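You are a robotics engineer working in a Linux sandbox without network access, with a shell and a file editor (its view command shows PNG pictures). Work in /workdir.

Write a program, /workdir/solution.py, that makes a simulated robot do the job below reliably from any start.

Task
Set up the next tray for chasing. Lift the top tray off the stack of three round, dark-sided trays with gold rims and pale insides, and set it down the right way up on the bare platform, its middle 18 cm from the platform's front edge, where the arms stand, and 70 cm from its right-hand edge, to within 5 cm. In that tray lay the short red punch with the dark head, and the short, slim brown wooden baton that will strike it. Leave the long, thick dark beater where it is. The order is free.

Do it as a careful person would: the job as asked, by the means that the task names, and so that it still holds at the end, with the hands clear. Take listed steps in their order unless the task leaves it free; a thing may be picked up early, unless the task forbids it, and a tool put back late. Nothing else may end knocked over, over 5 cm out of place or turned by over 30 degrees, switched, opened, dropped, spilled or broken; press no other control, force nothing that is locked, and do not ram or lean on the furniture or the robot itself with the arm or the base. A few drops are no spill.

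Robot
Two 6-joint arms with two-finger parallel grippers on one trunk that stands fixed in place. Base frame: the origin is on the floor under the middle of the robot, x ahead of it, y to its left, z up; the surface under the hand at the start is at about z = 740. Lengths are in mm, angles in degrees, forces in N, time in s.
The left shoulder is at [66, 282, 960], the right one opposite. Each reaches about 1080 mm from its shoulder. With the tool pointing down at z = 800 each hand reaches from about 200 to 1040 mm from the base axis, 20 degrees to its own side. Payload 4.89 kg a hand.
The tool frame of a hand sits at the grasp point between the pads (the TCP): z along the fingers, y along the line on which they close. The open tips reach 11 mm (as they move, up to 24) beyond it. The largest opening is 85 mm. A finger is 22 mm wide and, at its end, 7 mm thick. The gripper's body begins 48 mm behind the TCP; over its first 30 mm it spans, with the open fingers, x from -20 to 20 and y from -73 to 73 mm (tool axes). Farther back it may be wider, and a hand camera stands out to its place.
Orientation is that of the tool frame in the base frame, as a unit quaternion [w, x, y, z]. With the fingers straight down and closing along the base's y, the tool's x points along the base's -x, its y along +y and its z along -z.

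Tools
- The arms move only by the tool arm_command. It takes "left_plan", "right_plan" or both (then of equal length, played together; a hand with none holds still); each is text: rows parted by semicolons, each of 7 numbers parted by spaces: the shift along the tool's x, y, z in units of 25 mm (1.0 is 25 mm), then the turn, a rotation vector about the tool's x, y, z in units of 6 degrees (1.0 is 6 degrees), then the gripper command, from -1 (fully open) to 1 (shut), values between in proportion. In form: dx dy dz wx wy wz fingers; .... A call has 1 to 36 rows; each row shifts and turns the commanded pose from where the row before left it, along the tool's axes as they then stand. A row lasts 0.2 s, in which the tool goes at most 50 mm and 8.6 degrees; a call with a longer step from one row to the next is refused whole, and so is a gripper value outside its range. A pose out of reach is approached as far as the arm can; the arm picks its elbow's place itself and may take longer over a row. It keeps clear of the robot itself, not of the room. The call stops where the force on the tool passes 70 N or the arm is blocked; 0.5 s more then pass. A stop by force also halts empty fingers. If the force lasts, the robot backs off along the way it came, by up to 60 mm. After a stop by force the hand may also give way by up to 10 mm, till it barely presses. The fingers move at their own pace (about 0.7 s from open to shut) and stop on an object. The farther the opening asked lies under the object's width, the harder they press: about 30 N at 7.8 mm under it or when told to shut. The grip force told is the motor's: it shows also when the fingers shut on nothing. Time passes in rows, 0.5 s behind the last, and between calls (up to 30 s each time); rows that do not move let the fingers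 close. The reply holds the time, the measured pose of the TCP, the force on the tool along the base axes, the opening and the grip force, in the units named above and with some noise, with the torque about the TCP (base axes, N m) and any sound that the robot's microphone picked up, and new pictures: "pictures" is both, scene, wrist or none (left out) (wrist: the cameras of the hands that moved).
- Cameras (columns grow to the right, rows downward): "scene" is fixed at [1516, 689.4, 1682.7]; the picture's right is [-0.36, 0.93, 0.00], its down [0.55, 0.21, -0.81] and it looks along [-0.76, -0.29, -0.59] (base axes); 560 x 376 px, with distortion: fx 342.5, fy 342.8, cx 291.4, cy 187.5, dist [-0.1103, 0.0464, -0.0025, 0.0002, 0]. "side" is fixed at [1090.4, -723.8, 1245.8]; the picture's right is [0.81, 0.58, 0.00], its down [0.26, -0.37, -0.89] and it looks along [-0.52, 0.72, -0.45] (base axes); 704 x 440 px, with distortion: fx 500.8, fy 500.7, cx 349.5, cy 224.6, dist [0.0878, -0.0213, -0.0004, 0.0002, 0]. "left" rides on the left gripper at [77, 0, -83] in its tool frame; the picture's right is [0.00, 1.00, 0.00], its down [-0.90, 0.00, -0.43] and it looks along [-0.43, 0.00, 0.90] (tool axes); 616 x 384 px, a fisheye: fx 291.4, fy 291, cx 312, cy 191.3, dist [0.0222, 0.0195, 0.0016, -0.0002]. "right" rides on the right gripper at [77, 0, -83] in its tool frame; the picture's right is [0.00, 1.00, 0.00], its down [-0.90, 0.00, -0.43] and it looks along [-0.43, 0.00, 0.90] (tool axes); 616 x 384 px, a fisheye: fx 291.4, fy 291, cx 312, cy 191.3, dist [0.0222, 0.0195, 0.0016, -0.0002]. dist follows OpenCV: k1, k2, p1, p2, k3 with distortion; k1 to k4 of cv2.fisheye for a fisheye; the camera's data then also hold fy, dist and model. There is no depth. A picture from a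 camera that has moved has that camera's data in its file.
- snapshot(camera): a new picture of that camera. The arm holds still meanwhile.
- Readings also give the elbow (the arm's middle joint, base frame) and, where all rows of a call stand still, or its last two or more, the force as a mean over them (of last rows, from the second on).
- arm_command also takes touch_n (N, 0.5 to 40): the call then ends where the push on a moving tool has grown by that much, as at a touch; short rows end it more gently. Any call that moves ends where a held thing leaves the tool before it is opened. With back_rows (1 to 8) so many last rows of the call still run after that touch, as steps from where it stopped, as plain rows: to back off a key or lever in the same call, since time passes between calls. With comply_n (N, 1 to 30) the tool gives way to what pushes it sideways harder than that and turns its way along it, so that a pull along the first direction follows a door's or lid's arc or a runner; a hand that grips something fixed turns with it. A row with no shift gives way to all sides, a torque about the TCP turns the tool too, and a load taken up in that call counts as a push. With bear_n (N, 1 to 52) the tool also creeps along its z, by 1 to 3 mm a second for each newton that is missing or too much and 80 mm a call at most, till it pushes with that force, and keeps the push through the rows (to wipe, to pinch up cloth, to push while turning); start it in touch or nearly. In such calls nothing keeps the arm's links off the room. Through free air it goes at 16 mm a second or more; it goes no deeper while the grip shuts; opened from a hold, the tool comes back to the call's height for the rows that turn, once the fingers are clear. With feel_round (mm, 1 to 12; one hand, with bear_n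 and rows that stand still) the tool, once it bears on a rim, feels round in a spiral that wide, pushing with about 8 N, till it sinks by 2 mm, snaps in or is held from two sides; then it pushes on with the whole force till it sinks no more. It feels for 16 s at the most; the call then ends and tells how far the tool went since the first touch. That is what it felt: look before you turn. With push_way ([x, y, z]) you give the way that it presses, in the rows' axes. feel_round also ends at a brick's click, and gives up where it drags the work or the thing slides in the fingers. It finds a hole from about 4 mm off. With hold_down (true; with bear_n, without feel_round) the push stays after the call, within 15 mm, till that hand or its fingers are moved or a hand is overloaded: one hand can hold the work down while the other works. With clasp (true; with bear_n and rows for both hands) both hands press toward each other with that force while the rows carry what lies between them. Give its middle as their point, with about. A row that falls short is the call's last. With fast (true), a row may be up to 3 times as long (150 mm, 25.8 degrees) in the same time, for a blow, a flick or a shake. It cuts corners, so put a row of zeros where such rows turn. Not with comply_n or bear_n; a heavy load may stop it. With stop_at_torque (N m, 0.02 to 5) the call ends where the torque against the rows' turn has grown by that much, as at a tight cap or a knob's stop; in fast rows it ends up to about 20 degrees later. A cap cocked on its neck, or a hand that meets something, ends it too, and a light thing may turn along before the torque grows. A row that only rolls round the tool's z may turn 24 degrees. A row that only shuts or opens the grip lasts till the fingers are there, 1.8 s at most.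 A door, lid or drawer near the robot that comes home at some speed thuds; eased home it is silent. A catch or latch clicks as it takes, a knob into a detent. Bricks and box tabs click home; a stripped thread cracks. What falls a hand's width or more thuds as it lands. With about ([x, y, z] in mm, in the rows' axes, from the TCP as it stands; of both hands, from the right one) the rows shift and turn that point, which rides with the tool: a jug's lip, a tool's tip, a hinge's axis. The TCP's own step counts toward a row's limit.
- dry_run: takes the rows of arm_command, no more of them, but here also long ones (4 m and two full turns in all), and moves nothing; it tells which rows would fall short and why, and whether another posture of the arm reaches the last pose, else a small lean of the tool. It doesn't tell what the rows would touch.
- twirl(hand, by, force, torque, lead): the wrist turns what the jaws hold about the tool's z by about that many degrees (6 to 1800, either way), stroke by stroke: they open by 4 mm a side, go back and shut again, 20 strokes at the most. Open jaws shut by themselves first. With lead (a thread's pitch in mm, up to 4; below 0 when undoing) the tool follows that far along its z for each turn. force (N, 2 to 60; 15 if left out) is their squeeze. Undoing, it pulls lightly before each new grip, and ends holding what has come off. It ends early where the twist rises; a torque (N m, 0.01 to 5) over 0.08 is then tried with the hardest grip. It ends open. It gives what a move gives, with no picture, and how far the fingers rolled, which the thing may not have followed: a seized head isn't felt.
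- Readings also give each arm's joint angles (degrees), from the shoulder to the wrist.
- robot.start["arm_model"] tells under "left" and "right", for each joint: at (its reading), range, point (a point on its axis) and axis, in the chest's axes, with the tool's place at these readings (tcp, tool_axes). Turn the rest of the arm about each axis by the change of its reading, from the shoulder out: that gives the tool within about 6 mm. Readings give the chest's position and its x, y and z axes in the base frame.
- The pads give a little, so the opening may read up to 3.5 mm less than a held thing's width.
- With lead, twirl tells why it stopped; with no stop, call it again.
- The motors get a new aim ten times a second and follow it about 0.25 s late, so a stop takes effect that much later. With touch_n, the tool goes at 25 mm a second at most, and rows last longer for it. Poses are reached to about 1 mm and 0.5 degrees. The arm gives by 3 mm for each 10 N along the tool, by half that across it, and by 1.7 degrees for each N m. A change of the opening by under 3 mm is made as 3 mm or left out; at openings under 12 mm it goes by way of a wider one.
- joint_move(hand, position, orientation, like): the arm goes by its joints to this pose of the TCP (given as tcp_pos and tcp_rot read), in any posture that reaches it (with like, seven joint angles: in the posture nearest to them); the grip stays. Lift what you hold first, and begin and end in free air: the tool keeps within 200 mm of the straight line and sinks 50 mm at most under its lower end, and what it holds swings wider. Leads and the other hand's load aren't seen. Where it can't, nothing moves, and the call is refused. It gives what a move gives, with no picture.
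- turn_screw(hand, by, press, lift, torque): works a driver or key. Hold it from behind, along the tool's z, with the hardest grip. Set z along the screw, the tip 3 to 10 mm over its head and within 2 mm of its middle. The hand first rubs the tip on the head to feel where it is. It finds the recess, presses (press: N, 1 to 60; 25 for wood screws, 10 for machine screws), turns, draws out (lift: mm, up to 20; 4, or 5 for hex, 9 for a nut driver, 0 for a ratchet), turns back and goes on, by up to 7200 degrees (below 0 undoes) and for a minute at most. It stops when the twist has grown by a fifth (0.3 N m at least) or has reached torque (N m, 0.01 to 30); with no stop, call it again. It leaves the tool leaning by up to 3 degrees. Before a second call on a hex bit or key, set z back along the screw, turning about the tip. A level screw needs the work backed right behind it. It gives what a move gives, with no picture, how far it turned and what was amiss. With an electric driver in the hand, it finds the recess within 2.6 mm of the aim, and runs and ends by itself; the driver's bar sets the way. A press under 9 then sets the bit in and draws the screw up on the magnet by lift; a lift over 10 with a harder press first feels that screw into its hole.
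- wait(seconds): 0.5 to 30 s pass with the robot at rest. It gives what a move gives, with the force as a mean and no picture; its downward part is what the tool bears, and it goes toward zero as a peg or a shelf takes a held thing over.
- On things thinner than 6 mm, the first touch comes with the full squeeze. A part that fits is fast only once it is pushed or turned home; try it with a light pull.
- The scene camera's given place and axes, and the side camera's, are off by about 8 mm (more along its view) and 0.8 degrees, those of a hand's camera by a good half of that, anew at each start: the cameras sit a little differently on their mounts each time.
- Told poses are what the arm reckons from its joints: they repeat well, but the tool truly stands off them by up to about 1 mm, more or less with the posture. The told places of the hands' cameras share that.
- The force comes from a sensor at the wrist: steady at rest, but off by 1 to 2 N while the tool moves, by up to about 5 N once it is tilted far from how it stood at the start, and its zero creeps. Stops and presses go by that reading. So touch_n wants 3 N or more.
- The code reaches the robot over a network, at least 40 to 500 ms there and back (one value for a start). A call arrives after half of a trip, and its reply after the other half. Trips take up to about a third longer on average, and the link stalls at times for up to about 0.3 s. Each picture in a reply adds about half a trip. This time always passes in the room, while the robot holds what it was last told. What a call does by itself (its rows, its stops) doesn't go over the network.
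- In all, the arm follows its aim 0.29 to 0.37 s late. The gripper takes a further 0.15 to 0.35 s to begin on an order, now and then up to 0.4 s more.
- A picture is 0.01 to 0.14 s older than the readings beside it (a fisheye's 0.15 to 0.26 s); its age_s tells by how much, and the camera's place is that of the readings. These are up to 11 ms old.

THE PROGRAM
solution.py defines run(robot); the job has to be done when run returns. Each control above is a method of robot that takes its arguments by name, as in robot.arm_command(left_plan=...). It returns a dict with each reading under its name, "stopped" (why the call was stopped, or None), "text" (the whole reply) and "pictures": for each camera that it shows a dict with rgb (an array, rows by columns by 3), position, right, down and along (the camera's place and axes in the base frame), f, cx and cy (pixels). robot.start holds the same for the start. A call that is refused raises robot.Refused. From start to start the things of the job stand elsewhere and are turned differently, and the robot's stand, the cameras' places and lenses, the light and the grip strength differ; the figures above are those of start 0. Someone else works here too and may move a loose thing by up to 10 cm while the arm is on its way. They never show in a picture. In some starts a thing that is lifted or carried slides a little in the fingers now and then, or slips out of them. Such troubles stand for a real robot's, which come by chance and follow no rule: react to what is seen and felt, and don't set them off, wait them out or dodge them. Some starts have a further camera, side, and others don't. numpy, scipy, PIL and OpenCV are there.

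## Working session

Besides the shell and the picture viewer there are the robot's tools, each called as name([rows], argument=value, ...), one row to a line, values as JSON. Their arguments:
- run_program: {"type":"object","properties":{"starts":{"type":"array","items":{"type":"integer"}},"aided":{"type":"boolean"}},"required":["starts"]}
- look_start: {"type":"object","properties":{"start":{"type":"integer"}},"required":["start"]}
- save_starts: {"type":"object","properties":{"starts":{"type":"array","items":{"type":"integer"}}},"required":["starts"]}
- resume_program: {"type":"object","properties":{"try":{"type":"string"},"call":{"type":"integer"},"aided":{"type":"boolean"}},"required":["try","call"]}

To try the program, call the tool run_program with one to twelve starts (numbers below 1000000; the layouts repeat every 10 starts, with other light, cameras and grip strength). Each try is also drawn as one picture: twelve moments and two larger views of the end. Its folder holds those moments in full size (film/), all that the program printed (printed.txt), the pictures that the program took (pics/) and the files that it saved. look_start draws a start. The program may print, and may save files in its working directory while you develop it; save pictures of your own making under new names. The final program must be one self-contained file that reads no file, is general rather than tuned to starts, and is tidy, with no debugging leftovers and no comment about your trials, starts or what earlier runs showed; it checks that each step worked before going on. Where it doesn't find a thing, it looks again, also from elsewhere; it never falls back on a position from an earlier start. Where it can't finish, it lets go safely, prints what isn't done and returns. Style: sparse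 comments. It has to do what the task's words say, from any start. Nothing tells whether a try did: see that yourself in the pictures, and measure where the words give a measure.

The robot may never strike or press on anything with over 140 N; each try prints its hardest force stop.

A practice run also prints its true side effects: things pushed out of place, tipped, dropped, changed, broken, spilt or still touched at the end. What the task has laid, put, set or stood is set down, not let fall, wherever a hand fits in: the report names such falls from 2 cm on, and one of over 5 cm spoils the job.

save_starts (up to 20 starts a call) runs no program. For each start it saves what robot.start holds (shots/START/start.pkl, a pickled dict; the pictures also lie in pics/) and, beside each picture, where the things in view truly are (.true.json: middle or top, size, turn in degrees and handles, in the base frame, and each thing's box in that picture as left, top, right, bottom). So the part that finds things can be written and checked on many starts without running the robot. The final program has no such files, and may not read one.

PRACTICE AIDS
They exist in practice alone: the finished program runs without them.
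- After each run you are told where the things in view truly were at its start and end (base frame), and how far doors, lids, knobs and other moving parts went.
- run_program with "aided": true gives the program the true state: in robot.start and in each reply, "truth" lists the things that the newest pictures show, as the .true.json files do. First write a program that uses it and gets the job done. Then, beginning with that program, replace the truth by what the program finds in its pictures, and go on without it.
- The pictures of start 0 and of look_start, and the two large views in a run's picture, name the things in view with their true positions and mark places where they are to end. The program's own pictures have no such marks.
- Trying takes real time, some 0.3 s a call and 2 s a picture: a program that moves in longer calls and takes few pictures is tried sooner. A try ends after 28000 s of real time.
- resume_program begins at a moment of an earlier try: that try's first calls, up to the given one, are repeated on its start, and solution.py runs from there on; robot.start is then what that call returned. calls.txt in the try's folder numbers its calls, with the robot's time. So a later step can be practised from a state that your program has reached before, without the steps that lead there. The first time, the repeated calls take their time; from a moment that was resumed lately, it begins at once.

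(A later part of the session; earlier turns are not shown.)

```bash
cd /workdir && cat dev/d_find.py dev/e_arms.py
```

```text
@dataclass
class Platform:
    corner: np.ndarray
    angle: float

    def place(self, from_front, from_right):
        return self.corner + from_front * heading(self.angle) + from_right * heading(self.angle + 90)

    def margin(self, xy):
        return np.min((xy - self.corner) @ heading([self.angle, self.angle + 90]).T, axis=-1)


def nearest_edge(view, z, inward, along, span):
    """Distance from under the camera to the first long, straight drop in brightness, and its strength."""
    distances = np.arange(0, 620, 2.0)
    grid = view.eye[:2] - distances[:, None, None] * inward + np.arange(*span, 6.0)[:, None] * along
    colours, seen = view.sample(at(grid, z))
    light = np.log(colours.mean(-1) + 10)
    seen = ndimage.minimum_filter1d(seen, 21, axis=0)
    wide, sharp = (np.quantile(seen * ndimage.correlate1d(light, [1 / n] * n + [0] + [-1 / n] * n, axis=0), 0.4, axis=1)
                   for n in (10, 2))
    drops, _ = signal.find_peaks(sharp * (wide > 0.2), height=0.08, distance=10)
    return (distances[drops[0]], sharp[drops[0]]) if len(drops) else (np.inf, 0.0)


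def find_platform(view, z):
    """The platform's front right-hand corner and its direction."""
    fronts = [(*nearest_edge(view, z, heading(angle), heading(angle + 90), (-100, 450)), angle)
              for angle in np.arange(-25, 25, 0.25)]
    front, strength, angle = max(fronts, key=lambda edge: edge[1])
    if not strength:
        return None
    right, strength = nearest_edge(view, z, heading(angle + 90), heading(angle), (10 - front, 300 - front))
    if not strength:
        return None
    return Platform(view.eye[:2] - front * heading(angle) - right * heading(angle + 90), angle)


def wall_tint(colours):
    """High on the dark, coppery inside wall of a tray; low on its rim and floor."""
    return np.log(colours + 10) @ np.float32([4.67, -5.33, -0.33])


def wall_edges(width):
    """Rings (radius, height against the rim) just on and just off the dark wall, at its top and its foot."""
    down = -width * heading(90 - WALL_SLOPE)
    return [(WALL_TOP + down, WALL_TOP - down), (WALL_FOOT - down, WALL_FOOT + down)]


def wall_faces(view, rim, around):
    """Whether the camera sees the inner face of the wall in each direction from the tray's middle."""
    level, rise = heading(WALL_SLOPE)
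    return (view.eye - rim) @ at(-level * around, rise).T + TRAY_RADIUS * level > 15


def spot_trays(view, middle, reach, rim_z, cell=3.0):
    """Rough middles of the trays whose rims are at a given height, as (score, place), the best first."""
    border, size = int(TRAY_RADIUS / cell) + 3, int(2 * reach / cell)
    edges = [[(radius, Plan(view, middle, reach + border * cell, rim_z + dz, cell)) for radius, dz in edge]
             for edge in wall_edges(5)]
    tints = {plan: wall_tint(plan.rgb) for edge in edges for _, plan in edge}
    rims = at(edges[0][0][1].xy[border:border + size, border:border + size], rim_z)
    total, count = np.zeros((2, size, size))
    for direction, edge in itertools.product(heading(np.arange(0, 360, 6)), edges):
        step, seen = 0, wall_faces(view, rims, direction)
        for sign, (radius, plan) in zip((1, -1), edge):
            i, j = border + np.int32(np.round(direction * radius / cell))
            step = step + sign * tints[plan][i:i + size, j:j + size]
            seen &= plan.seen[i:i + size, j:j + size]
        total += seen * np.tanh(step / 0.8)
        count += seen
    scores = total / np.maximum(count, 55)
    tops = (scores == ndimage.maximum_filter(scores, int(200 / cell))) & (scores > 0.5)
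    return sorted(zip(scores[tops], rims[tops]), key=lambda item: -item[0])


def rim_fit(views, rim, width=4.0):
    """How well a tray with its rim's middle here matches the views: 1 for a full match."""
    around = heading(np.arange(0, 360, 2))
    steps = []
    for view, edge in itertools.product(views, wall_edges(width)):
        colours, seen = view.sample(np.array([rim + at(radius * around, dz) for radius, dz in edge]))
        on, off = wall_tint(colours)[:, seen.all(0) & wall_faces(view, rim, around)]
        steps.extend(np.tanh((on - off) / 0.8))
    return sum(steps) / max(len(steps), 140)


def climb(score, start, steps):
    """The nearest maximum of a score."""
    simplex = start + np.vstack([np.zeros(len(start)), np.diag(steps)])
    return optimize.minimize(lambda x: -score(x), start, method="Nelder-Mead",
                             options={"initial_simplex": simplex, "xatol": 0.05, "fatol": 1e-4}).x


def measure_tray(views, near, heights):
    """Middle of the top of the rim of the tray near a place, or None."""
    starts = [rim for z in heights for view in views for _, rim in spot_trays(view, near, 130, z, 2.0)[:1]]
    rims = [climb(lambda rim: rim_fit(views, rim), start, [2, 2, 3]) for start in starts]
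    rims = [rim for rim in rims if rim_fit(views, rim) > 0.55]
    if not rims:
        return None
    best = max(rims, key=lambda rim: rim_fit(views, rim))
    return climb(lambda rim: rim_fit(views, rim, 1.2), best, [1, 1, 1])


@dataclass(frozen=True)
class Tool:
    """A rod-like tool; the ranges describe its coloured stretch against the surroundings."""
    name: str
    length: float
    coloured: float
    width: float
    height: float
    opening: float
    contrast: float
    redder: tuple
    yellower: tuple
    lighter: tuple


BATON = Tool("baton", length=197.0, coloured=197.0, width=28.0, height=17.0, opening=54.0,
             contrast=0.04, redder=(0.015, 0.13), yellower=(-0.07, 0.16), lighter=(-0.95, 0.1))
PUNCH = Tool("punch", length=89.0, coloured=60.0, width=9.0, height=5.0, opening=28.0,
             contrast=0.4, redder=(0.25, 3.0), yellower=(-0.6, 0.2), lighter=(-1.5, 0.2))
TOOLS = (BATON, PUNCH)


@dataclass
class Lying:
    xy: np.ndarray
    angle: float
    score: float = 1.0

    def line(self, length):
        return self.xy + np.linspace(-0.5, 0.5, 21)[:, None] * length * heading(self.angle)


def redness(colours):
    return np.log(colours + 10) @ np.float32([0.985, -1.615, 0.585])


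def stripes(plan, tool, allowed):
    """The few stripes in a plan that come nearest to a tool's colour, width and length."""
    tint = redness(plan.rgb)
    tint = np.where(plan.seen, tint - np.median(tint[plan.seen]), 0)
    size = tint.shape
    length, flank = int(tool.coloured / plan.cell) | 1, round((tool.width / 2 + 7) / plan.cell)
    piece, core = length // 9 | 1, int(0.6 * tool.width / plan.cell) | 1
    angles, scores = np.arange(-90, 90, 5.0), []
    for angle in angles:
        warp = cv2.getRotationMatrix2D(((size[0] - 1) / 2,) * 2, -angle, 1)
        beside = cv2.blur(cv2.warpAffine(tint, warp, size), (1, piece))
        inside = cv2.blur(beside, (core, 1))
        ridge = inside - np.maximum(np.roll(beside, flank, 1), np.roll(beside, -flank, 1))
        ridge = np.clip(ridge / tool.contrast, 0, 1) * (inside < tool.redder[1])
        scores.append(cv2.warpAffine(cv2.blur(ridge, (3, length)), warp, size, flags=cv2.WARP_INVERSE_MAP))
    best, which = np.max(scores, 0) * allowed, np.argmax(scores, 0)
    tops = (best == ndimage.maximum_filter(best, length // 2)) & (best > 0.45)
    return sorted(map(Lying, plan.xy[tops], angles[which[tops]], best[tops]), key=lambda s: -s.score)[:5]


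def outline_fit(view, tool, z, pose, width):
    """How sharply the colour changes at the two sides and the two ends of a tool's outline."""
    run, half = np.linspace(-1, 1, 40), np.array([tool.coloured, tool.width]) / 2
    points = []
    for offset in width * np.array([-1.4, -1, -0.6, 0.6, 1, 1.4]):
        for axis, sign in itertools.product((1, 0), (-1, 1)):
            edge = np.outer(run, half * [0.9, 0.5])
            edge[:, axis] = sign * max(half[axis] + offset, 0)
            points.append(pose[:2] + edge @ heading([pose[2], pose[2] + 90]))
    colours, seen = view.sample(at(points, z))
    inside, outside = redness(colours).reshape(2, 3, 4, 8, 5).mean((1, 4))
    steps = np.tanh((inside - outside) / tool.contrast) * seen.reshape(6, 4, 8, 5).all((0, 3))
    return np.mean(steps * (inside < np.median(inside) + 1.5 * tool.contrast), axis=1)


def colour_fit(view, tool, z, pose, background):
    """The share of a supposed tool's length that has the tool's colour."""
    grid = np.moveaxis(np.mgrid[-0.4:0.4:60j, -0.2:0.2:5j], 0, -1) * [tool.coloured, tool.width]
    colours, _ = view.sample(at(pose[:2] + grid @ heading([pose[2], pose[2] + 90]), z))
    colours = colours.reshape(20, -1, 3).mean(1)
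    logs = np.log((colours + 10) / (background + 10))
    traits = (redness(colours) - redness(background), logs[:, 1] - logs[:, 2], logs.mean(1))
    ranges = (tool.redder, tool.yellower, tool.lighter)
    return np.all([(low < trait) & (trait < high) for trait, (low, high) in zip(traits, ranges)], 0).mean()


def find_tool(view, tool, middle, reach, support_z, platform):
    """Where a tool may lie within some reach of a place, the best match first."""
    z = support_z + tool.height
    plan = Plan(view, middle, reach + tool.coloured / 2 + 20, z, max(tool.width / 7, 2.0))
    if not plan.seen.any():
        return []
    allowed = (np.linalg.norm(plan.xy - middle[:2], axis=-1) < reach) & (platform.margin(plan.xy) > -10)
    found = []
    for stripe in stripes(plan, tool, allowed):
        def match(pose, width):
            return outline_fit(view, tool, z, pose, width) @ [0.4, 0.4, 0.1, 0.1]

        shifts = np.linspace(-0.15, 0.15, 13) * tool.coloured
        pose = max((np.r_[stripe.xy + shift * heading(stripe.angle), stripe.angle] for shift in shifts),
                   key=lambda p: match(p, 6))
        for width in (5, 2):
            pose = climb(lambda p: match(p, width), pose, [2, 2, 2])
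        colour = colour_fit(view, tool, z, pose, np.median(plan.rgb[plan.seen], axis=0))
        found.append(Lying(pose[:2], pose[2], match(pose, 5) * colour))
    return sorted(found, key=lambda lying: -lying.score)


@dataclass
class Pose:
    pos: np.ndarray
    axes: np.ndarray

    def moved(self, shift):
        return Pose(self.pos + shift, self.axes)

    def back(self, distance):
        return self.moved(-distance * self.axes[:, 2])

    def above(self, z):
        return self.moved(max(z - self.pos[2], 0) * UP)

    def angles(self):
        return Rotation.from_matrix(self.axes @ DOWN).as_euler("ZYX", degrees=True)

    def turn_to(self, other):
        return Rotation.from_matrix(self.axes.T @ other.axes).as_rotvec(degrees=True)


def tool_pose(pos, yaw, pitch=0.0, roll=0.0):
    return Pose(np.asarray(pos, float), turn("ZYX", [yaw, pitch, roll]) @ DOWN)


def tip_pose(tip, yaw, pitch=0.0, roll=0.0):
    return tool_pose(tip, yaw, pitch, roll).back(TIP)


def camera_pose(eye, yaw=0.0, pitch=CAMERA_SLANT):
    pose = tool_pose(eye, yaw, pitch)
    return pose.moved(-pose.axes @ CAMERA_IN_TOOL)


class Arms:
    """Turns waypoints into the robot's rows and keeps track of the commanded poses."""

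    def __init__(self, robot):
        self.robot, self.reading = robot, robot.start
        self.aim = {hand: self.pose(hand) for hand in HANDS}
        self.opening = dict.fromkeys(HANDS, OPEN)
        self.mount = {hand: np.zeros(6) for hand in HANDS}

    def pose(self, hand):
        w, x, y, z = self.reading[f"{hand}_tcp_rot"]
        return Pose(np.array(self.reading[f"{hand}_tcp_pos"], float), Rotation.from_quat([x, y, z, w]).as_matrix())

    def width(self, hand):
        return self.reading[f"{hand}_grip_width"]

    def holds(self, hand):
        return self.opening[hand] == 0 and self.width(hand) > 1

    def row(self, hand, shift=(0, 0, 0), spin=(0, 0, 0)):
        numbers = [*np.divide(shift, 25), *np.divide(spin, 6), 1 - 2 * self.opening[hand] / OPEN]
        return " ".join(f"{number:.5f}" for number in numbers)

    def rows(self, ways, step):
        """Rows for each hand, timed so that the hands pass their waypoints together."""
        rows = {hand: [] for hand in ways}
        paths = [zip([self.aim[hand], *way], way) for hand, way in ways.items()]
        for legs in zip(*paths):
            count = max(math.ceil(max(np.linalg.norm(b.pos - a.pos) / step,
                                      np.abs(b.angles() - a.angles()).sum() / 8, 1)) for a, b in legs)
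            for hand, (a, b) in zip(ways, legs):
                poses = [tool_pose(pos, *angles) for pos, angles in
                         zip(np.linspace(a.pos, b.pos, count + 1), np.linspace(a.angles(), b.angles(), count + 1))]
                rows[hand] += [self.row(hand, (q.pos - p.pos) @ p.axes, p.turn_to(q)) for p, q in zip(poses, poses[1:])]
        return rows

    def send(self, rows, **options):
        for first in range(0, max(map(len, rows.values())), 36):
            plans = {f"{hand}_plan": "; ".join(plan[first:first + 36]) for hand, plan in rows.items()}
            self.reading = self.robot.arm_command(**plans, **options)
            if self.reading["stopped"]:
                return False
        return True

    def move(self, ways, step=45.0, **options):
        """Follow the waypoints of one or both hands; tells whether they got to the end."""
        arrived = unstopped = self.send(self.rows(ways, step), **options)
        for hand, way in ways.items():
            wanted, actual = way[-1], self.pose(hand)
            give = 4 if self.holds(hand) else 1
            in_place = unstopped and np.linalg.norm(actual.pos - wanted.pos) < 3 * give
            aligned = np.linalg.norm(wanted.turn_to(actual)) < 1.5 * give
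            self.aim[hand] = Pose((wanted if in_place else actual).pos, (wanted if aligned else actual).axes)
            arrived = arrived and np.linalg.norm(actual.pos - wanted.pos) < 6 * give
        return arrived

    def shift(self, hands, by, step, **options):
        return self.move({hand: [self.aim[hand].moved(by)] for hand in hands}, step, **options)

    def grip(self, hands, opening):
        self.opening.update(dict.fromkeys(hands, min(opening, OPEN)))
        self.send({hand: [self.row(hand)] * 3 for hand in hands})

    def can_reach(self, ways):
        plans = {}
        for hand, way in ways.items():
            legs = zip([self.aim[hand], *way], way)
            plans[f"{hand}_plan"] = "; ".join(self.row(hand, (b.pos - a.pos) @ a.axes, a.turn_to(b)) for a, b in legs)
        return "fall short" not in self.robot.dry_run(**plans)["text"]

    def look(self, *hands):
        self.send({hand: [self.row(hand)] for hand in hands}, pictures="wrist")
        return [View(self.reading["pictures"][hand], self.width(hand), self.mount[hand]) for hand in hands]
```

```bash
cd /workdir && cat dev/f_job.py dev/z_debug.py build.sh
```

```text
class Setback(Exception):
    """A step did not work; the job looks again and goes on from what it sees."""


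def rim_grips(rim, bearing, depth):
    """Poses of the two hands on opposite sides of a tray, the fingers lying along its sloping wall."""
    return {hand: tip_pose(rim + at(SIDE[hand] * (TRAY_RADIUS - 4) * heading(bearing + 90), -1),
                           bearing, 0, -SIDE[hand] * WALL_SLOPE).back(-depth) for hand in HANDS}


def clear_of_trays(pose, opening, rims):
    """Whether the fingers, their links and the camera stay off the walls of the trays."""
    gap = opening / 2
    outline = [(x, side * y, z) for x in (-15, 15) for side in (-1, 1)
               for y, z in ((gap + 7, TIP), (gap + 12, -15), (gap + 33, -22), (gap / 2 + 52, -50))]
    camera = [CAMERA_IN_TOOL + (x, y, 15) for x in (-20, 20) for y in (-20, 20)]
    points = np.vstack([pose.back(back).pos + np.array(outline + camera) @ pose.axes.T for back in range(0, 90, 10)])
    return not any(np.any((np.abs(np.linalg.norm(points[:, :2] - rim[:2], axis=1) - TRAY_RADIUS + 6) < 12)
                          & (points[:, 2] < rim[2] + 4)) for rim in rims)


def free_spots(tool, yaw, rim, other):
    """Places on the tray's floor for a tool, those with most room to the wall and the other tool first."""
    spots = []
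    for angle, offset in itertools.product(np.r_[yaw, -90:91:15], range(-75, 76, 5)):
        spot = Lying(rim[:2] + offset * heading(angle + 90), angle)
        line = spot.line(tool.length)
        to_wall = TRAY_FLOOR_RADIUS - np.linalg.norm(line - rim[:2], axis=1).max()
        to_other = np.linalg.norm(line[:, None] - other, axis=-1).min(initial=np.inf) - 30
        spot.score = min(to_wall, to_other) - 0.02 * abs(angle - yaw)
        spots.append(spot)
    return sorted(spots, key=lambda spot: -spot.score)


class Job:
    def __init__(self, robot):
        self.arms = Arms(robot)
        self.surface = ROUGH_SURFACE_Z
        self.platform = self.goal = self.rim = self.stack = None
        self.lying, self.last_near = {}, {}
        self.fallen = set()

    # Getting about

    def travel(self, targets):
        """Go up clear of everything, across, and down to the targets."""
        clear = self.surface + 160
        return self.arms.move({hand: [self.arms.aim[hand].above(clear), pose.above(clear), pose]
                               for hand, pose in targets.items()})

    def lookout(self, hand, x, y, height, yaw, pitch):
        return camera_pose([x, SIDE[hand] * y, self.surface + height], SIDE[hand] * yaw, pitch)

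    def park(self, but=None):
        homes = {hand: self.lookout(hand, *HOME) for hand in HANDS if hand != but}
        away = {hand: home for hand, home in homes.items() if np.linalg.norm(self.arms.aim[hand].pos - home.pos) > 10}
        if away:
            self.travel(away)

    # Looking

    def look_from(self, lookout):
        self.arms.opening = dict.fromkeys(HANDS, OPEN)
        self.travel({hand: self.lookout(hand, *lookout) for hand in HANDS})
        return self.arms.look(*HANDS)

    def look_down(self, place, height, yaw=0.0):
        hand = "left" if place[1] > 150 else "right"
        self.park(but=hand)
        self.arms.opening[hand] = OPEN
        self.travel({hand: camera_pose(at(place, self.surface + height), yaw)})
        return self.arms.look(hand)[0]

    def survey(self):
        """Calibrate the hand cameras, measure the platform's edges and note where things are."""
        views = {hand: [] for hand in HANDS}
        for count, lookout in enumerate(SURVEY + FURTHER_LOOKOUTS, 1):
            for hand, view in zip(HANDS, self.look_from(lookout)):
                views[hand].append(view)
            if count < len(SURVEY):
                continue
            mounts, surface, agreeing = calibrate(views, self.surface)
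            if agreeing < 80:
                continue
            self.arms.mount, self.surface = mounts, surface
            views = {hand: [View(v.picture, v.opening, mounts[hand]) for v in views[hand]] for hand in HANDS}
            highest_first = sorted(views["right"], key=lambda view: -view.eye[2])
            self.platform = next(filter(None, (find_platform(view, surface) for view in highest_first)), None)
            if self.platform:
                break
        else:
            raise Setback("the platform's edges were not found")
        self.goal = at(self.platform.place(FROM_FRONT, FROM_RIGHT), self.surface + TRAY_HEIGHT)
        views = views["left"] + views["right"]
        for tool in TOOLS:
            self.note_tool(tool, views)
        self.find_tray(views)

    def rim_heights(self):
        return self.surface + TRAY_HEIGHT + TRAY_STEP * np.arange(3)

    def trays_under(self, rim):
        return round((rim[2] - self.surface - TRAY_HEIGHT) / TRAY_STEP)

    def inspect(self, place, yaw=0.0):
        """Look down on a tray; if it is the top one of three or stands alone, note it and what lies in it."""
        view = self.look_down(place, 370, yaw)
        rim = measure_tray([view], place, self.rim_heights())
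        if rim is None:
            return False
        if self.trays_under(rim) > 0:
            self.stack = at(rim, self.rim_heights()[1])
        if self.trays_under(rim) == 1:
            return False
        self.rim = rim
        for tool in TOOLS:
            if not self.note_tool(tool, [view], rim, 170) and tool in self.lying and self.over_tray(self.lying[tool].xy):
                del self.lying[tool]
        return True

    def find_tray(self, views):
        spots = [spot for view in views for z in self.rim_heights() for spot in spot_trays(view, view.eye, 480, z)]
        visited = []
        for _, place in sorted(spots, key=lambda spot: -spot[0]):
            if self.platform.margin(place[:2]) > 0 and all(apart(place, other) > 120 for other in visited):
                if self.inspect(place):
                    return True
                visited.append(place)
        return False

    def locate_tray(self):
        expected, self.rim = self.rim, None
        if expected is not None and (self.inspect(expected) or self.inspect(expected, 50)):
            return
        if not any(self.find_tray(self.look_from(lookout)) for lookout in SEARCH):
            raise Setback("the tray was not found")

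    def over_tray(self, xy):
        return self.rim is not None and apart(xy, self.rim) < TRAY_FLOOR_RADIUS + 8

    def support(self, xy):
        for rim in (self.rim, self.stack):
            if rim is not None and apart(xy, rim) < TRAY_RADIUS - 10:
                return rim[2] - TRAY_DEPTH
        return self.surface

    def note_tool(self, tool, views, near=None, reach=480):
        support = self.surface if near is None else self.support(near)
        found = [lying for view in views for lying in
                 find_tool(view, tool, view.eye if near is None else near, reach, support, self.platform)]
        best = max(found, key=lambda lying: lying.score, default=None)
        if best is None or best.score < 0.58:
            return False
        self.lying[tool], self.last_near[tool] = best, best.xy
        return True

    def locate_tool(self, tool):
        near = self.last_near.get(tool)
        if near is not None and any(self.note_tool(tool, [self.look_down(near, 400, yaw)], near, 300) for yaw in (0, 60)):
            return
        if not any(self.note_tool(tool, self.look_from(lookout)) for lookout in SEARCH):
            raise Setback(f"the {tool.name} was not found")

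    def in_tray(self, tool):
        return tool in self.lying and all(map(self.over_tray, self.lying[tool].line(tool.length)))

    def tray_placed(self, within):
        return self.rim is not None and self.trays_under(self.rim) == 0 and apart(self.rim, self.goal) < within

    # The tray

    def take_tray(self, height):
        """Pinch the rim from both sides; the tray is too heavy to stay level in one pinch."""
        arms, rim = self.arms, self.rim
        depth = 10.5 if self.trays_under(rim) else 16.0
        for bearing in (15, 25, 0, 35, -15, 45):
            stages = [rim_grips(place, bearing, depth) for place in
                      (rim + 120 * UP, rim, at(rim, height), at(self.goal, height), self.goal)]
            if arms.can_reach({hand: [stage[hand] for stage in stages] for hand in HANDS}):
                break
        else:
            raise Setback("the tray is out of reach")
        grips = stages[1]
        arms.opening = dict.fromkeys(HANDS, RIM_OPENING)
        if not self.travel({hand: grips[hand].back(40) for hand in HANDS}):
            raise Setback("the hands did not get to the tray")
        if rim_fit(arms.look(*HANDS), rim) < 0.25:
            raise Setback("the tray is no longer where it was seen")
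        if arms.move({hand: [grips[hand]] for hand in HANDS}, 4, touch_n=5):
            arms.grip(HANDS, 0)
        if not all(arms.holds(hand) and arms.width(hand) < 10 for hand in HANDS):
            self.release(HANDS)
            raise Setback("the hands did not get hold of the rim")

    def carry_tray(self, to, step, **options):
        """Carry the tray on; tells whether it got there."""
        before = sum(self.arms.aim[hand].pos for hand in HANDS) / 2
        self.arms.shift(HANDS, to - self.rim, step, **options)
        self.rim = self.rim + sum(self.arms.aim[hand].pos for hand in HANDS) / 2 - before
        if not all(map(self.arms.holds, HANDS)):
            raise Setback("the tray slipped")
        return np.linalg.norm(self.rim - to) < 10

    def move_tray(self):
        origin, height = self.rim, self.rim[2] + TRAY_DEPTH + 14
        self.take_tray(height)
        for place in (self.goal, origin):
            if (self.carry_tray(at(self.rim, height), 6) and self.carry_tray(at(place, height), 18)
                    and self.carry_tray(place + 30 * UP, 12) and self.carry_tray(place - 2 * UP, 3, touch_n=8)):
                self.release(HANDS)
                break
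        if apart(self.rim, self.goal) > 10:
            self.lying.clear()
            raise Setback("something is in the tray's way")

    # The tools

    def choose_grasp(self, tool):
        """The most nearly upright grasp across the tool's middle that is in reach and clear of the trays."""
        lying = self.lying[tool]
        tip = at(lying.xy, self.support(lying.xy))
        nearer = "left" if lying.xy[1] > 150 else "right"
        rims = [rim for rim in (self.rim, self.stack) if rim is not None]
        yaws = [yaw for yaw in fold(lying.angle) + np.array([0, -180, 180]) if abs(yaw) < 115]
        leans = [(pitch, 0) for pitch in (0, 12, -12, 22, -22)] + [(0, roll) for roll in (10, -10, 20, -20, 30, -30)]

        def cost(option):
            hand, yaw, (pitch, roll) = option
            return 25 * (hand != nearer) + abs(yaw) / 100 + abs(pitch) / 2 + abs(roll)

        for hand, yaw, (pitch, roll) in sorted(itertools.product(HANDS, yaws, leans), key=cost):
            grasp = tip_pose(tip, yaw, pitch, roll)
            way = [grasp.back(140), grasp.back(-8), grasp.back(100), tip_pose(self.rim + 30 * UP, fold(yaw), pitch)]
            if clear_of_trays(grasp, tool.opening, rims):
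                self.park(but=hand)
                if self.arms.can_reach({hand: way}):
                    return hand, grasp
        raise Setback(f"the {tool.name} is out of reach")

    def approach(self, tool):
        """Hover close over the tool, following it till it is seen right under the fingers."""
        for _ in range(4):
            expected = self.lying[tool]
            hand, grasp = self.choose_grasp(tool)
            self.arms.opening[hand] = tool.opening + 25
            self.travel({hand: grasp.back(80)})
            if not self.note_tool(tool, self.arms.look(hand), expected.xy, 150):
                break
            seen = self.lying[tool]
            twist = fold(seen.angle - expected.angle)
            if apart(seen.xy, expected.xy) < 10 and abs(twist) < 8:
                return hand, Pose(grasp.pos + at(seen.xy - expected.xy, 0), turn("z", twist) @ grasp.axes)
        del self.lying[tool]
        raise Setback(f"the {tool.name} is no longer where it was seen")

    def take_tool(self, tool):
        arms = self.arms
        hand, grasp = self.approach(tool)
        # A finger that lands on the edge of a mat gets past it with a narrower opening.
        for opening in (tool.opening, tool.width + 8):
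            arms.opening[hand] = opening
            arms.move({hand: [grasp.back(70), grasp.back(45)]}, 8)
            arms.move({hand: [grasp.back(-8)]}, 3, touch_n=3.5)
            growth = TIP - tip_reach(opening)
            if arms.pose(hand).pos[2] + growth - grasp.pos[2] < tool.height / 2:
                break
        arms.shift([hand], (growth + 1) * UP, 3)
        arms.grip([hand], 0)
        if not 0.55 * tool.width < arms.width(hand) < tool.width + 6:
            self.release([hand])
            del self.lying[tool]
            raise Setback(f"the hand did not get hold of the {tool.name}")
        return hand

    def carry_tool(self, tool, hand, pose, step, **options):
        self.arms.move({hand: [pose]}, step, **options)
        self.last_near[tool] = self.arms.pose(hand).pos[:2]
        if not self.arms.holds(hand):
            self.fallen.add(tool)
            raise Setback(f"the {tool.name} slipped")

    def choose_rest(self, tool, hand):
        yaw, pitch, _ = self.arms.aim[hand].angles()
        other = np.reshape([lying.line(thing.length) for thing, lying in self.lying.items()], (-1, 2))
        for spot in free_spots(tool, yaw, self.rim, other)[:20]:
            rest = tip_pose(at(spot.xy, self.rim[2] - TRAY_DEPTH), spot.angle, pitch)
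            if self.arms.can_reach({hand: [rest.moved(70 * UP), rest]}):
                return rest
        raise Setback("the tray is out of reach")

    def lay_tool(self, tool):
        if tool not in self.lying:
            self.locate_tool(tool)
            if self.in_tray(tool) and tool not in self.fallen:
                return
        hand = self.take_tool(tool)
        del self.lying[tool]
        height = max(self.rim[2], self.rim_heights()[1]) + TIP + 16
        for _ in range(4):
            rest = self.choose_rest(tool, hand)
            self.carry_tool(tool, hand, self.arms.aim[hand].above(height), 12)
            self.carry_tool(tool, hand, rest.above(height), 25)
            rim = measure_tray(self.arms.look(hand), self.rim, [self.rim[2]])
            if rim is not None and apart(rim, self.rim) > 8:
                for lying in self.lying.values():
                    lying.xy = lying.xy + (rim - self.rim)[:2] * self.over_tray(lying.xy)
                self.rim = at(rim, self.rim[2])
                continue
            self.carry_tool(tool, hand, rest.moved(-5 * UP), 4, touch_n=4)
            if self.arms.pose(hand).pos[2] < rest.pos[2] + 15:
                self.release([hand])
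                self.fallen.discard(tool)
                return
        raise Setback(f"the {tool.name} did not come down on the tray's floor")

    # Letting go

    def release(self, hands):
        arms = self.arms
        arms.grip(hands, max(RIM_OPENING, *(arms.width(hand) + 14 for hand in hands)))
        arms.move({hand: [arms.aim[hand].back(45), arms.aim[hand].back(45).moved(40 * UP)] for hand in hands}, 12)

    def let_go(self):
        """Lower whatever is still held till it rests on something, and only then open."""
        holding = [hand for hand in HANDS if self.arms.holds(hand)]
        if holding:
            lowest = min(self.arms.aim[hand].pos[2] for hand in holding)
            self.arms.shift(holding, (self.surface + TIP - lowest) * UP, 4, touch_n=6)
            self.release(holding)

    # The whole job

    def next_step(self):
        """Do the next thing that is left; tells whether there was any."""
        if self.goal is None:
            self.survey()
        else:
            self.locate_tray()
        if self.rim is None:
            return True
        left = [tool for tool in TOOLS if tool in self.fallen or not self.in_tray(tool)]
        in_the_way = [tool for tool in left if tool in self.lying and not self.over_tray(self.lying[tool].xy)
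                      and min(apart(xy, self.goal) for xy in self.lying[tool].line(tool.length)) < TRAY_RADIUS + 15]
        if in_the_way:
            self.lay_tool(in_the_way[0])
        elif not self.tray_placed(25):
            self.move_tray()
        elif left:
            self.lay_tool(left[0])
        else:
            self.park()
            return rim_fit(self.arms.look(*HANDS), self.rim) < 0.4
        return True

    def undone(self):
        jobs = [] if self.tray_placed(45) else ["the tray is not at its place"]
        return jobs + [f"the {tool.name} is not in the tray" for tool in TOOLS if not self.in_tray(tool)]


def run(robot):
    job = Job(robot)
    for _ in range(16):
        try:
            if not job.next_step():
                print("Done: the tray is at its place, with the punch and the baton in it.")
                return
        except (Setback, robot.Refused) as trouble:
            print(f"Setback: {trouble}")
            job.let_go()
    job.park()
    print("Not done:", "; ".join(job.undone()) or "the result could not be confirmed")


import pickle as _pk, time as _tm
np.set_printoptions(precision=1, suppress=True, linewidth=250, legacy='1.25')
_f = open('out.txt', 'w'); _V = []
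def _log(*a): _f.write(' '.join(map(str, a)) + '\n'); _f.flush()
def _wrap(owner, name, after):
    get = (lambda: owner[name]) if isinstance(owner, dict) else (lambda: getattr(owner, name))
    fn = get()
    def w(*a, **k):
        r = fn(*a, **k); after(r, *a, **k); return r
    owner.__setitem__(name, w) if isinstance(owner, dict) else setattr(owner, name, w)
def _st(s, h): R = s.reading; return f"{h[0]} {s.pose(h).pos} F{np.array(R[h+'_force'])} w{s.width(h)}"
_wrap(Arms, 'move', lambda r, s, ways, *a, **k: _log('   mv', s.reading['time_s'], r, *[_st(s, h) + f" e{np.linalg.norm(s.pose(h).pos - w[-1].pos):.1f}/{np.linalg.norm(s.pose(h).turn_to(w[-1])):.1f}" for h, w in ways.items()], ('TOUCH' if 'as much as' in s.reading['stopped'] else 'STOP ' + s.reading['stopped']) if s.reading['stopped'] else ''))
_wrap(Arms, 'send', lambda r, s, *a, **k: [_log('SOUND', l) for l in s.reading['text'].split('\n') if 'sound' in l or 'heard' in l or 'thud' in l])
_wrap(Arms, 'grip', lambda r, s, hs, o: _log('  grip', o, *[_st(s, h) + ' g%s' % s.reading[h + '_grasp_force'] for h in hs]))
_wrap(Arms, 'can_reach', lambda r, s, ways: _log('  reach', r, {h: w[1].angles() for h, w in ways.items()}))
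_wrap(Arms, 'look', lambda r, s, *hs: (_log('  look', len(_V), hs), _V.extend((v.picture, v.opening, s.mount[h]) for v, h in zip(r, hs))))
_g = globals()
_wrap(_g, 'calibrate', lambda r, *a: _log('cal', r))
_wrap(_g, 'find_platform', lambda r, *a: _log('platform', r, r and r.place(180, 700)))
_rf = rim_fit
_wrap(_g, 'measure_tray', lambda r, v, *a, **k: _log('tray', r, r is not None and '%.2f' % _rf(v, r)))
import sys as _sys
_wrap(_g, 'rim_fit', lambda r, v, *a, **k: _sys._getframe(2).f_code.co_name in vars(Job) and _log('rimfit', _sys._getframe(2).f_code.co_name, '%.2f' % r))
_wrap(Job, 'note_tool', lambda r, s, t, v, *a: _log('tool', t.name, _sys._getframe(2).f_code.co_name, r and '%s %.1f %.2f' % (s.lying[t].xy, s.lying[t].angle, s.lying[t].score)))
_wrap(Job, 'let_go', lambda r, s: _log('SETBACK', _sys.exc_info()[1]))
_run = run
def run(robot):
    try: _run(robot)
    finally: _pk.dump(_V, open('views.pkl', 'wb')); _log('cpu', _tm.process_time())
#!/bin/bash
cd /workdir; cat dev/[a-f]_*.py "$@" > solution.py; python3 -m py_compile solution.py
```

```bash
cd /workdir && cat runs/007_start20/out.txt | cut -c1-220; ls runs/007_start20
```

```text
   mv 2.1 True l [ 513.8  400.  1171.9] F[ 0.1 -0.9  0.7] w85.3 e0.0/0.2 r [ 513.9 -399.6 1171.8] F[0.4 0.4 0.2] w85.3 e0.4/0.2 
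  look 0 ('left', 'right')
   mv 6.1 True l [526.  263.7 987.4] F[-0.3  0.9  0.3] w85.3 e0.8/0.2 r [ 526.7 -263.4  987.5] F[ 1.  -1.9 -0.8] w85.3 e0.7/0.2 
  look 2 ('left', 'right')
   mv 10.7 True l [ 636.4  279.9 1117.1] F[-0.2  0.3 -0.5] w85.3 e0.6/0.2 r [ 636.6 -280.2 1116.6] F[ 0.3  0.1 -0.5] w85.3 e0.6/0.2 
  look 4 ('left', 'right')
   mv 14.8 True l [ 622.3  282.  1020.1] F[0.2 0.3 0.7] w85.3 e0.2/0.1 r [ 622.1 -281.8 1019.9] F[-0.1  0.4  0.6] w85.3 e0.4/0.3 
  look 6 ('left', 'right')
cal ({'left': array([-2.6,  5.4, -5.9,  0. ,  0.2,  0.1]), 'right': array([-0.6,  1.3, -0.2,  0.1, -0.3,  0.1])}, 740.4359951187339, 556)
platform Platform(corner=array([ 268.7, -630.8]), angle=0.0) [448.7  69.2]
tool baton survey [341.  359.1] -18.3 0.88
tool punch survey [766.3  77.6] -21.6 0.95
   mv 33.2 True l [ 513.7  399.4 1171.9] F[ 0.5 -0.7  1.2] w85.3 e0.8/0.2 
   mv 35.8 False r [ 794.  -209.3 1004.4] F[-0.7  0.8 -0.2] w85.3 e40.4/11.5 
  look 8 ('right',)
tray [ 795.9 -195.1  825.1] 0.90
tool baton inspect False
tool punch inspect False
  reach True {'left': array([ 15.,   0., -34.]), 'right': array([15.,  0., 34.])}
   mv 42.1 True l [752.1 -34.3 868.3] F[-0.8  1.5  0.1] w26.0 e1.0/0.2 r [ 839.1 -356.3  868.6] F[ 0.9 -1.4 -0.3] w25.6 e0.6/0.4 
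  look 9 ('left', 'right')
rimfit take_tray 0.59
   mv 45.7 True l [758.  -55.2 835. ] F[-0.9  1.1 -0.6] w26.0 e0.5/0.2 r [ 833.  -335.   835.1] F[ 1.4 -2.4 -1.2] w25.6 e0.5/0.4 
  grip 0 l [756.8 -55.3 834.7] F[-4.1  1.2 -0.5] w3.6 g30.3 r [ 833.6 -335.1  834.7] F[ 4.7 -2.1 -0.2] w3.6 g29.7
   mv 49.8 True l [757.1 -55.8 882.2] F[-5.2  2.1 -3. ] w3.6 e1.8/1.1 r [ 833.8 -335.5  882.8] F[ 5.6 -3.3 -3.2] w3.6 e0.7/1.3 
   mv 55.4 True l [409.7 207.  882.5] F[-5.4  0.7 -2.4] w3.6 e2.9/1.0 r [486.7 -72.6 885. ] F[ 5.6 -1.4 -3.8] w3.6 e2.5/1.4 
   mv 57.1 True l [409.1 206.9 831.4] F[-5.7  2.  -2.1] w3.6 e3.2/1.2 r [486.7 -72.2 833.3] F[ 5.9 -2.6 -3.1] w3.2 e2.2/1.3 
   mv 59.9 True l [409.6 206.9 800.6] F[-6.3  1.9  1.6] w3.6 e3.1/1.2 r [486.6 -72.7 802. ] F[ 5.8 -3.7 -2.6] w3.6 e3.0/1.3 
  grip 26.0 l [409.4 206.7 800.7] F[-1.3  1.4 -0.5] w26.0 g0.1 r [487.3 -72.5 801.1] F[ 1.6 -1.6 -0.8] w26.0 g0.0
   mv 64.8 True l [403.9 231.8 877.2] F[-1.2  1.5 -0.9] w26.0 e2.0/0.2 r [491.5 -96.4 878.5] F[ 1.  -1.7 -1.5] w26.0 e2.3/0.4 
   mv 67.9 True l [ 514.2  397.6 1172.5] F[ 0.4 -0.5  0.8] w26.0 e2.4/0.2 
   mv 70.9 True r [ 481.4   67.3 1004.8] F[0.4 0.3 0.1] w85.3 e3.3/0.3 
  look 11 ('right',)
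tray [448.3  66.7 791. ] 0.90
tool baton inspect False
tool punch inspect False
   mv 76.0 True r [ 514.8 -400.4 1170.9] F[ 0.3  0.5 -1. ] w85.3 e1.8/0.4 
  reach True {'left': array([-18.3,   0. ,   0. ])}
   mv 79.7 True l [340.9 356.3 845.2] F[0.4 0.1 0.3] w79.2 e2.9/0.3 
  look 12 ('left',)
tool baton approach [341.5 358.2] -18.7 0.87
   mv 82.5 True l [341.6 356.  809.4] F[ 0.1 -0.1  0.3] w54.5 e2.2/0.4 
   mv 86.9 False l [341.9 355.9 760.2] F[ 0.2 -0.2  1.2] w54.5 e4.5/0.2 TOUCH
   mv 87.9 True l [341.8 355.8 764.4] F[ 0.1  0.2 -0.1] w54.5 e0.6/0.3 
  grip 0 l [341.7 355.8 764.6] F[-0.1  0.2  0.4] w26.7 g33.6
  reach True {'left': array([-18.7,   0. ,   0. ])}
   mv 91.9 True l [341.9 356.3 847.7] F[ 0.5 -0.2 -1.3] w26.7 e0.8/0.3 
   mv 95.1 True l [447.9  66.9 847.6] F[ 0.   1.2 -0.4] w26.7 e1.0/0.3 
  look 13 ('left',)
tray [449.2  66.  791.4] 0.77
   mv 100.6 False l [448.5  67.1 781.6] F[0.  0.4 0.9] w26.7 e5.7/0.2 TOUCH
  grip 40.7 l [448.5  67.1 781.6] F[0.3 0.6 0.1] w40.5 g0.0
   mv 104.5 True l [447.7  67.  866.5] F[ 0.3  0.5 -0.5] w40.5 e0.8/0.2 
   mv 107.5 True l [ 513.7  400.4 1172.2] F[-0.1 -1.3  1.1] w40.5 e0.4/0.2 
   mv 111.0 True r [ 482.6   68.  1004. ] F[0.5 1.  0. ] w85.3 e2.2/0.3 
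  look 14 ('right',)
tray [448.3  66.4 791.3] 0.89
tool baton inspect [446.3  66.9] -19.3 0.98
tool punch inspect False
  reach True {'right': array([-21.6,   0. ,   0. ])}
   mv 115.8 True r [766.1  79.2 844.8] F[ 0.6 -0.1 -0.3] w53.2 e1.6/0.5 
  look 15 ('right',)
tool punch approach [765.7  77. ] -24.0 0.98
   mv 118.9 True r [766.3  79.  810.2] F[ 0.9  0.1 -0.5] w28.0 e2.2/0.5 
   mv 123.0 False r [765.9  79.1 764.1] F[0.5 0.4 0.8] w28.0 e7.9/0.5 TOUCH
   mv 123.9 True r [765.6  79.  765. ] F[ 0.3 -0.1  0. ] w28.0 e0.8/0.5 
  grip 0 r [765.6  79.  765.1] F[0.2 0.1 0.1] w9.7 g33.7
  reach True {'right': array([-24.,   0.,   0.])}
   mv 127.9 True r [765.6  79.1 847.5] F[ 0.7 -0.1 -1.1] w9.7 e1.0/0.5 
   mv 131.5 True r [419.5   2.7 849.2] F[ 0.8  0.2 -0.5] w9.7 e0.9/0.6 
  look 16 ('right',)
tray [448.6  66.4 792. ] 0.86
   mv 137.1 False r [419.9   3.3 781.4] F[0.8 0.5 0.6] w9.7 e5.2/0.5 TOUCH
  grip 26.0 r [419.9   3.3 781.4] F[ 0.  -0.2  0.5] w26.0 g0.2
   mv 141.0 True r [419.8   3.1 866.2] F[ 0.4  0.2 -0.5] w26.0 e0.3/0.6 
   mv 143.4 True r [ 482.3   64.8 1001.9] F[ 0.3  0.6 -0.3] w85.3 e1.7/0.4 
  look 17 ('right',)
tray [448.5  66.5 791.2] 0.90
tool baton inspect [447.3  67. ] -19.2 0.98
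tool punch inspect [419.5   3.2] -24.5 0.98
   mv 148.6 True r [ 514.7 -402.6 1169. ] F[ 0.3  0.6 -0.2] w85.3 e4.4/0.4 
  look 18 ('left', 'right')
rimfit next_step 0.67
cpu 20.06277997
calls.txt
film
film.png
out.txt
pics
printed.txt
solution.py
views.pkl
```

run_program(starts=[30,31,32,33,34,35,36,37,38,39])

```text
start 30: the program ran to its end; ended at 175 s after 61 calls; force stops 0; side effects: none; picture: runs/008_start30/film.png
truly, at the start (base frame, mm): black footed tray middle [796.0, -195.0, 799.0], turned 0.0 degrees; platform front strip top [403.0, 535.0, 740.0], turned -90.0 degrees; short red punch middle [766.0, 78.0, 744.0], turned 66.0 degrees; short wooden baton middle [341.0, 359.0, 751.0], turned -18.0 degrees; red graver middle [943.0, 488.0, 915.0], turned 53.0 degrees; dark wooden beater middle [776.0, 211.0, 766.0], turned 35.0 degrees; big engraved tray middle [1062.0, 533.0, 936.0], turned -78.0 degrees; black footed tray middle [797.0, -192.0, 782.0], turned -45.0 degrees; black footed tray middle [798.0, -190.0, 765.0], turned -90.0 degrees; tarnished brass plate middle [425.0, -380.0, 751.0], turned -90.0 degrees
truly, at the end (base frame, mm): black footed tray middle [446.0, 67.0, 765.0], turned 2.0 degrees; platform front strip top [403.0, 535.0, 740.0], turned -90.0 degrees; short red punch middle [464.0, 128.0, 761.0], turned 75.0 degrees; short wooden baton middle [441.0, 67.0, 768.0], turned -19.0 degrees; tarnished brass plate middle [425.0, -380.0, 751.0], turned -90.0 degrees
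Done: the tray is at its place, with the punch and the baton in it.

start 31: the program ran to its end; ended at 153 s after 61 calls; force stops 0; side effects: none; picture: runs/008_start31/film.png
truly, at the start (base frame, mm): black footed tray middle [796.0, -245.0, 799.0], turned 0.0 degrees; platform front strip top [403.0, 485.0, 740.0], turned -90.0 degrees; short red punch middle [766.0, 28.0, 744.0], turned 66.0 degrees; short wooden baton middle [333.0, 463.0, 751.0], turned 121.0 degrees; tarnished brass plate middle [425.0, -430.0, 751.0], turned -90.0 degrees; black footed tray middle [797.0, -242.0, 782.0], turned -45.0 degrees; black footed tray middle [798.0, -240.0, 765.0], turned -90.0 degrees; red graver middle [943.0, 438.0, 915.0], turned 53.0 degrees; oilstone middle [700.0, -540.0, 757.0], turned 0.0 degrees; dark wooden beater middle [776.0, 161.0, 766.0], turned 35.0 degrees
truly, at the end (base frame, mm): black footed tray middle [448.0, 18.0, 765.0], turned 1.0 degrees; platform front strip top [403.0, 485.0, 740.0], turned -90.0 degrees; short red punch middle [503.0, 52.0, 761.0], turned 31.0 degrees; short wooden baton middle [446.0, 19.0, 768.0], turned 121.0 degrees; tarnished brass plate middle [425.0, -430.0, 751.0], turned -90.0 degrees
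Done: the tray is at its place, with the punch and the baton in it.

start 32: the program ran to its end; ended at 155 s after 61 calls; force stops 0; side effects: none; picture: runs/008_start32/film.png
truly, at the start (base frame, mm): black footed tray middle [846.0, -245.0, 799.0], turned 0.0 degrees; platform front strip top [453.0, 485.0, 740.0], turned -90.0 degrees; short red punch middle [816.0, 28.0, 744.0], turned 66.0 degrees; short wooden baton middle [401.0, 281.0, 751.0], turned 48.0 degrees; tarnished brass plate middle [475.0, -430.0, 751.0], turned -90.0 degrees
truly, at the end (base frame, mm): black footed tray middle [496.0, 19.0, 765.0], turned 1.0 degrees; platform front strip top [453.0, 485.0, 740.0], turned -90.0 degrees; short red punch middle [544.0, -28.0, 761.0], turned 135.0 degrees; short wooden baton middle [495.0, 18.0, 768.0], turned 48.0 degrees; tarnished brass plate middle [475.0, -430.0, 751.0], turned -90.0 degrees
Done: the tray is at its place, with the punch and the baton in it.

start 33: the program ran to its end; ended at 156 s after 63 calls; force stops 0; side effects: none; picture: runs/008_start33/film.png
truly, at the start (base frame, mm): black footed tray middle [796.0, -345.0, 799.0], turned 0.0 degrees; platform front strip top [403.0, 385.0, 740.0], turned -90.0 degrees; short red punch middle [766.0, -72.0, 744.0], turned 66.0 degrees; short wooden baton middle [314.0, 334.0, 751.0], turned -78.0 degrees; black footed tray middle [797.0, -342.0, 782.0], turned -45.0 degrees; black footed tray middle [798.0, -340.0, 765.0], turned -90.0 degrees; oilstone middle [700.0, -640.0, 757.0], turned 0.0 degrees; red graver middle [943.0, 338.0, 915.0], turned 53.0 degrees; dark wooden beater middle [776.0, 61.0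, 766.0], turned 35.0 degrees; tarnished brass plate middle [425.0, -530.0, 751.0], turned -90.0 degrees; punch tin middle [880.0, -670.0, 775.0], turned -90.0 degrees
truly, at the end (base frame, mm): black footed tray middle [449.0, -82.0, 765.0], turned 1.0 degrees; platform front strip top [403.0, 385.0, 740.0], turned -90.0 degrees; short red punch middle [382.0, -100.0, 761.0], turned 15.0 degrees; short wooden baton middle [449.0, -81.0, 768.0], turned -78.0 degrees
Done: the tray is at its place, with the punch and the baton in it.

start 34: the program ran to its end; ended at 176 s after 64 calls; force stops 0; side effects: none; picture: runs/008_start34/film.png
truly, at the start (base frame, mm): black footed tray middle [746.0, -244.0, 799.0], turned 0.0 degrees; platform front strip top [353.0, 485.0, 740.0], turned -90.0 degrees; short red punch middle [716.0, 28.0, 744.0], turned 66.0 degrees; short wooden baton middle [290.0, 319.0, 751.0], turned -95.0 degrees; dark wooden beater middle [726.0, 161.0, 766.0], turned 35.0 degrees; black footed tray middle [747.0, -242.0, 782.0], turned -45.0 degrees; black footed tray middle [748.0, -240.0, 765.0], turned -90.0 degrees
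truly, at the end (base frame, mm): black footed tray middle [399.0, 17.0, 765.0], turned 1.0 degrees; platform front strip top [353.0, 485.0, 740.0], turned -90.0 degrees; short red punch middle [330.0, 18.0, 761.0], turned -1.0 degrees; short wooden baton middle [400.0, 15.0, 768.0], turned -96.0 degrees; tarnished brass plate middle [375.0, -430.0, 751.0], turned -90.0 degrees
Done: the tray is at its place, with the punch and the baton in it.

start 35: the program ran to its end; ended at 181 s after 61 calls; force stops 0; side effects: none; picture: runs/008_start35/film.png
truly, at the start (base frame, mm): black footed tray middle [746.0, -194.0, 799.0], turned 0.0 degrees; platform front strip top [353.0, 535.0, 740.0], turned -90.0 degrees; short red punch middle [716.0, 78.0, 744.0], turned 66.0 degrees; short wooden baton middle [388.0, 338.0, 751.0], turned 134.0 degrees; dark wooden beater middle [726.0, 211.0, 766.0], turned 35.0 degrees; red graver middle [893.0, 488.0, 915.0], turned 53.0 degrees; black footed tray middle [747.0, -192.0, 782.0], turned -45.0 degrees; black footed tray middle [748.0, -190.0, 765.0], turned -90.0 degrees
truly, at the end (base frame, mm): black footed tray middle [395.0, 66.0, 765.0], turned 2.0 degrees; platform front strip top [353.0, 535.0, 740.0], turned -90.0 degrees; short red punch middle [441.0, 112.0, 761.0], turned 44.0 degrees; short wooden baton middle [393.0, 66.0, 768.0], turned 134.0 degrees; tarnished brass plate middle [375.0, -380.0, 751.0], turned -90.0 degrees; oilstone middle [650.0, -490.0, 757.0], turned 0.0 degrees
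Done: the tray is at its place, with the punch and the baton in it.

start 36: the program ran to its end; ended at 165 s after 61 calls; force stops 0; side effects: none; picture: runs/008_start36/film.png
truly, at the start (base frame, mm): black footed tray middle [746.0, -244.0, 799.0], turned 0.0 degrees; platform front strip top [353.0, 485.0, 740.0], turned -90.0 degrees; short red punch middle [716.0, 28.0, 744.0], turned 66.0 degrees; short wooden baton middle [409.0, 317.0, 751.0], turned -100.0 degrees; black footed tray middle [747.0, -242.0, 782.0], turned -45.0 degrees; black footed tray middle [748.0, -240.0, 765.0], turned -90.0 degrees; oilstone middle [650.0, -540.0, 757.0], turned 0.0 degrees; punch tin middle [830.0, -570.0, 775.0], turned -90.0 degrees; brown felt block middle [940.0, -480.0, 760.0], turned -5.0 degrees; tarnished brass plate middle [375.0, -430.0, 751.0], turned -90.0 degrees; dark wooden beater middle [726.0, 161.0, 766.0], turned 35.0 degrees
truly, at the end (base frame, mm): black footed tray middle [398.0, 18.0, 765.0], turned 1.0 degrees; platform front strip top [353.0, 485.0, 740.0], turned -90.0 degrees; short red punch middle [466.0, 1.0, 761.0], turned 165.0 degrees; short wooden baton middle [398.0, 18.0, 768.0], turned -100.0 degrees; tarnished brass plate middle [375.0, -430.0, 751.0], turned -90.0 degrees
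Done: the tray is at its place, with the punch and the baton in it.

start 37: the program ran to its end; ended at 172 s after 61 calls; force stops 0; side effects: none; picture: runs/008_start37/film.png
truly, at the start (base frame, mm): black footed tray middle [846.0, -245.0, 799.0], turned 0.0 degrees; platform front strip top [453.0, 485.0, 740.0], turned -90.0 degrees; short red punch middle [816.0, 28.0, 744.0], turned 66.0 degrees; short wooden baton middle [471.0, 381.0, 751.0], turned 129.0 degrees; dark wooden beater middle [826.0, 161.0, 766.0], turned 35.0 degrees; tarnished brass plate middle [475.0, -430.0, 751.0], turned -90.0 degrees
truly, at the end (base frame, mm): black footed tray middle [499.0, 18.0, 765.0], turned 1.0 degrees; platform front strip top [453.0, 485.0, 740.0], turned -90.0 degrees; short red punch middle [550.0, 67.0, 761.0], turned 46.0 degrees; short wooden baton middle [500.0, 19.0, 768.0], turned 129.0 degrees; tarnished brass plate middle [475.0, -430.0, 751.0], turned -90.0 degrees
Done: the tray is at its place, with the punch and the baton in it.

start 38: the program ran to its end; ended at 164 s after 61 calls; force stops 0; side effects: none; picture: runs/008_start38/film.png
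truly, at the start (base frame, mm): black footed tray middle [746.0, -194.0, 799.0], turned 0.0 degrees; platform front strip top [353.0, 535.0, 740.0], turned -90.0 degrees; short red punch middle [716.0, 78.0, 744.0], turned 66.0 degrees; short wooden baton middle [408.0, 361.0, 751.0], turned 92.0 degrees; black footed tray middle [747.0, -192.0, 782.0], turned -45.0 degrees; tarnished brass plate middle [375.0, -380.0, 751.0], turned -90.0 degrees; dark wooden beater middle [726.0, 211.0, 766.0], turned 35.0 degrees; black footed tray middle [748.0, -190.0, 765.0], turned -90.0 degrees
truly, at the end (base frame, mm): black footed tray middle [398.0, 68.0, 765.0], turned 3.0 degrees; platform front strip top [353.0, 535.0, 740.0], turned -90.0 degrees; short red punch middle [462.0, 67.0, 761.0], turned 0.0 degrees; short wooden baton middle [397.0, 78.0, 768.0], turned 92.0 degrees; tarnished brass plate middle [375.0, -380.0, 751.0], turned -90.0 degrees; oilstone middle [650.0, -490.0, 757.0], turned 0.0 degrees
Done: the tray is at its place, with the punch and the baton in it.

start 39: the program ran to its end; ended at 176 s after 62 calls; force stops 0; side effects: none; picture: runs/008_start39/film.png
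truly, at the start (base frame, mm): black footed tray middle [746.0, -244.0, 799.0], turned 0.0 degrees; platform front strip top [353.0, 485.0, 740.0], turned -90.0 degrees; short red punch middle [716.0, 28.0, 744.0], turned 66.0 degrees; short wooden baton middle [325.0, 469.0, 751.0], turned 51.0 degrees; dark wooden beater middle [726.0, 161.0, 766.0], turned 35.0 degrees; red graver middle [893.0, 438.0, 915.0], turned 53.0 degrees; black footed tray middle [747.0, -242.0, 782.0], turned -45.0 degrees; black footed tray middle [748.0, -240.0, 765.0], turned -90.0 degrees
truly, at the end (base frame, mm): black footed tray middle [400.0, 19.0, 765.0], turned 1.0 degrees; platform front strip top [353.0, 485.0, 740.0], turned -90.0 degrees; short red punch middle [449.0, -32.0, 761.0], turned 134.0 degrees; short wooden baton middle [401.0, 18.0, 768.0], turned 51.0 degrees; tarnished brass plate middle [375.0, -430.0, 751.0], turned -90.0 degrees
Done: the tray is at its place, with the punch and the baton in it.
```

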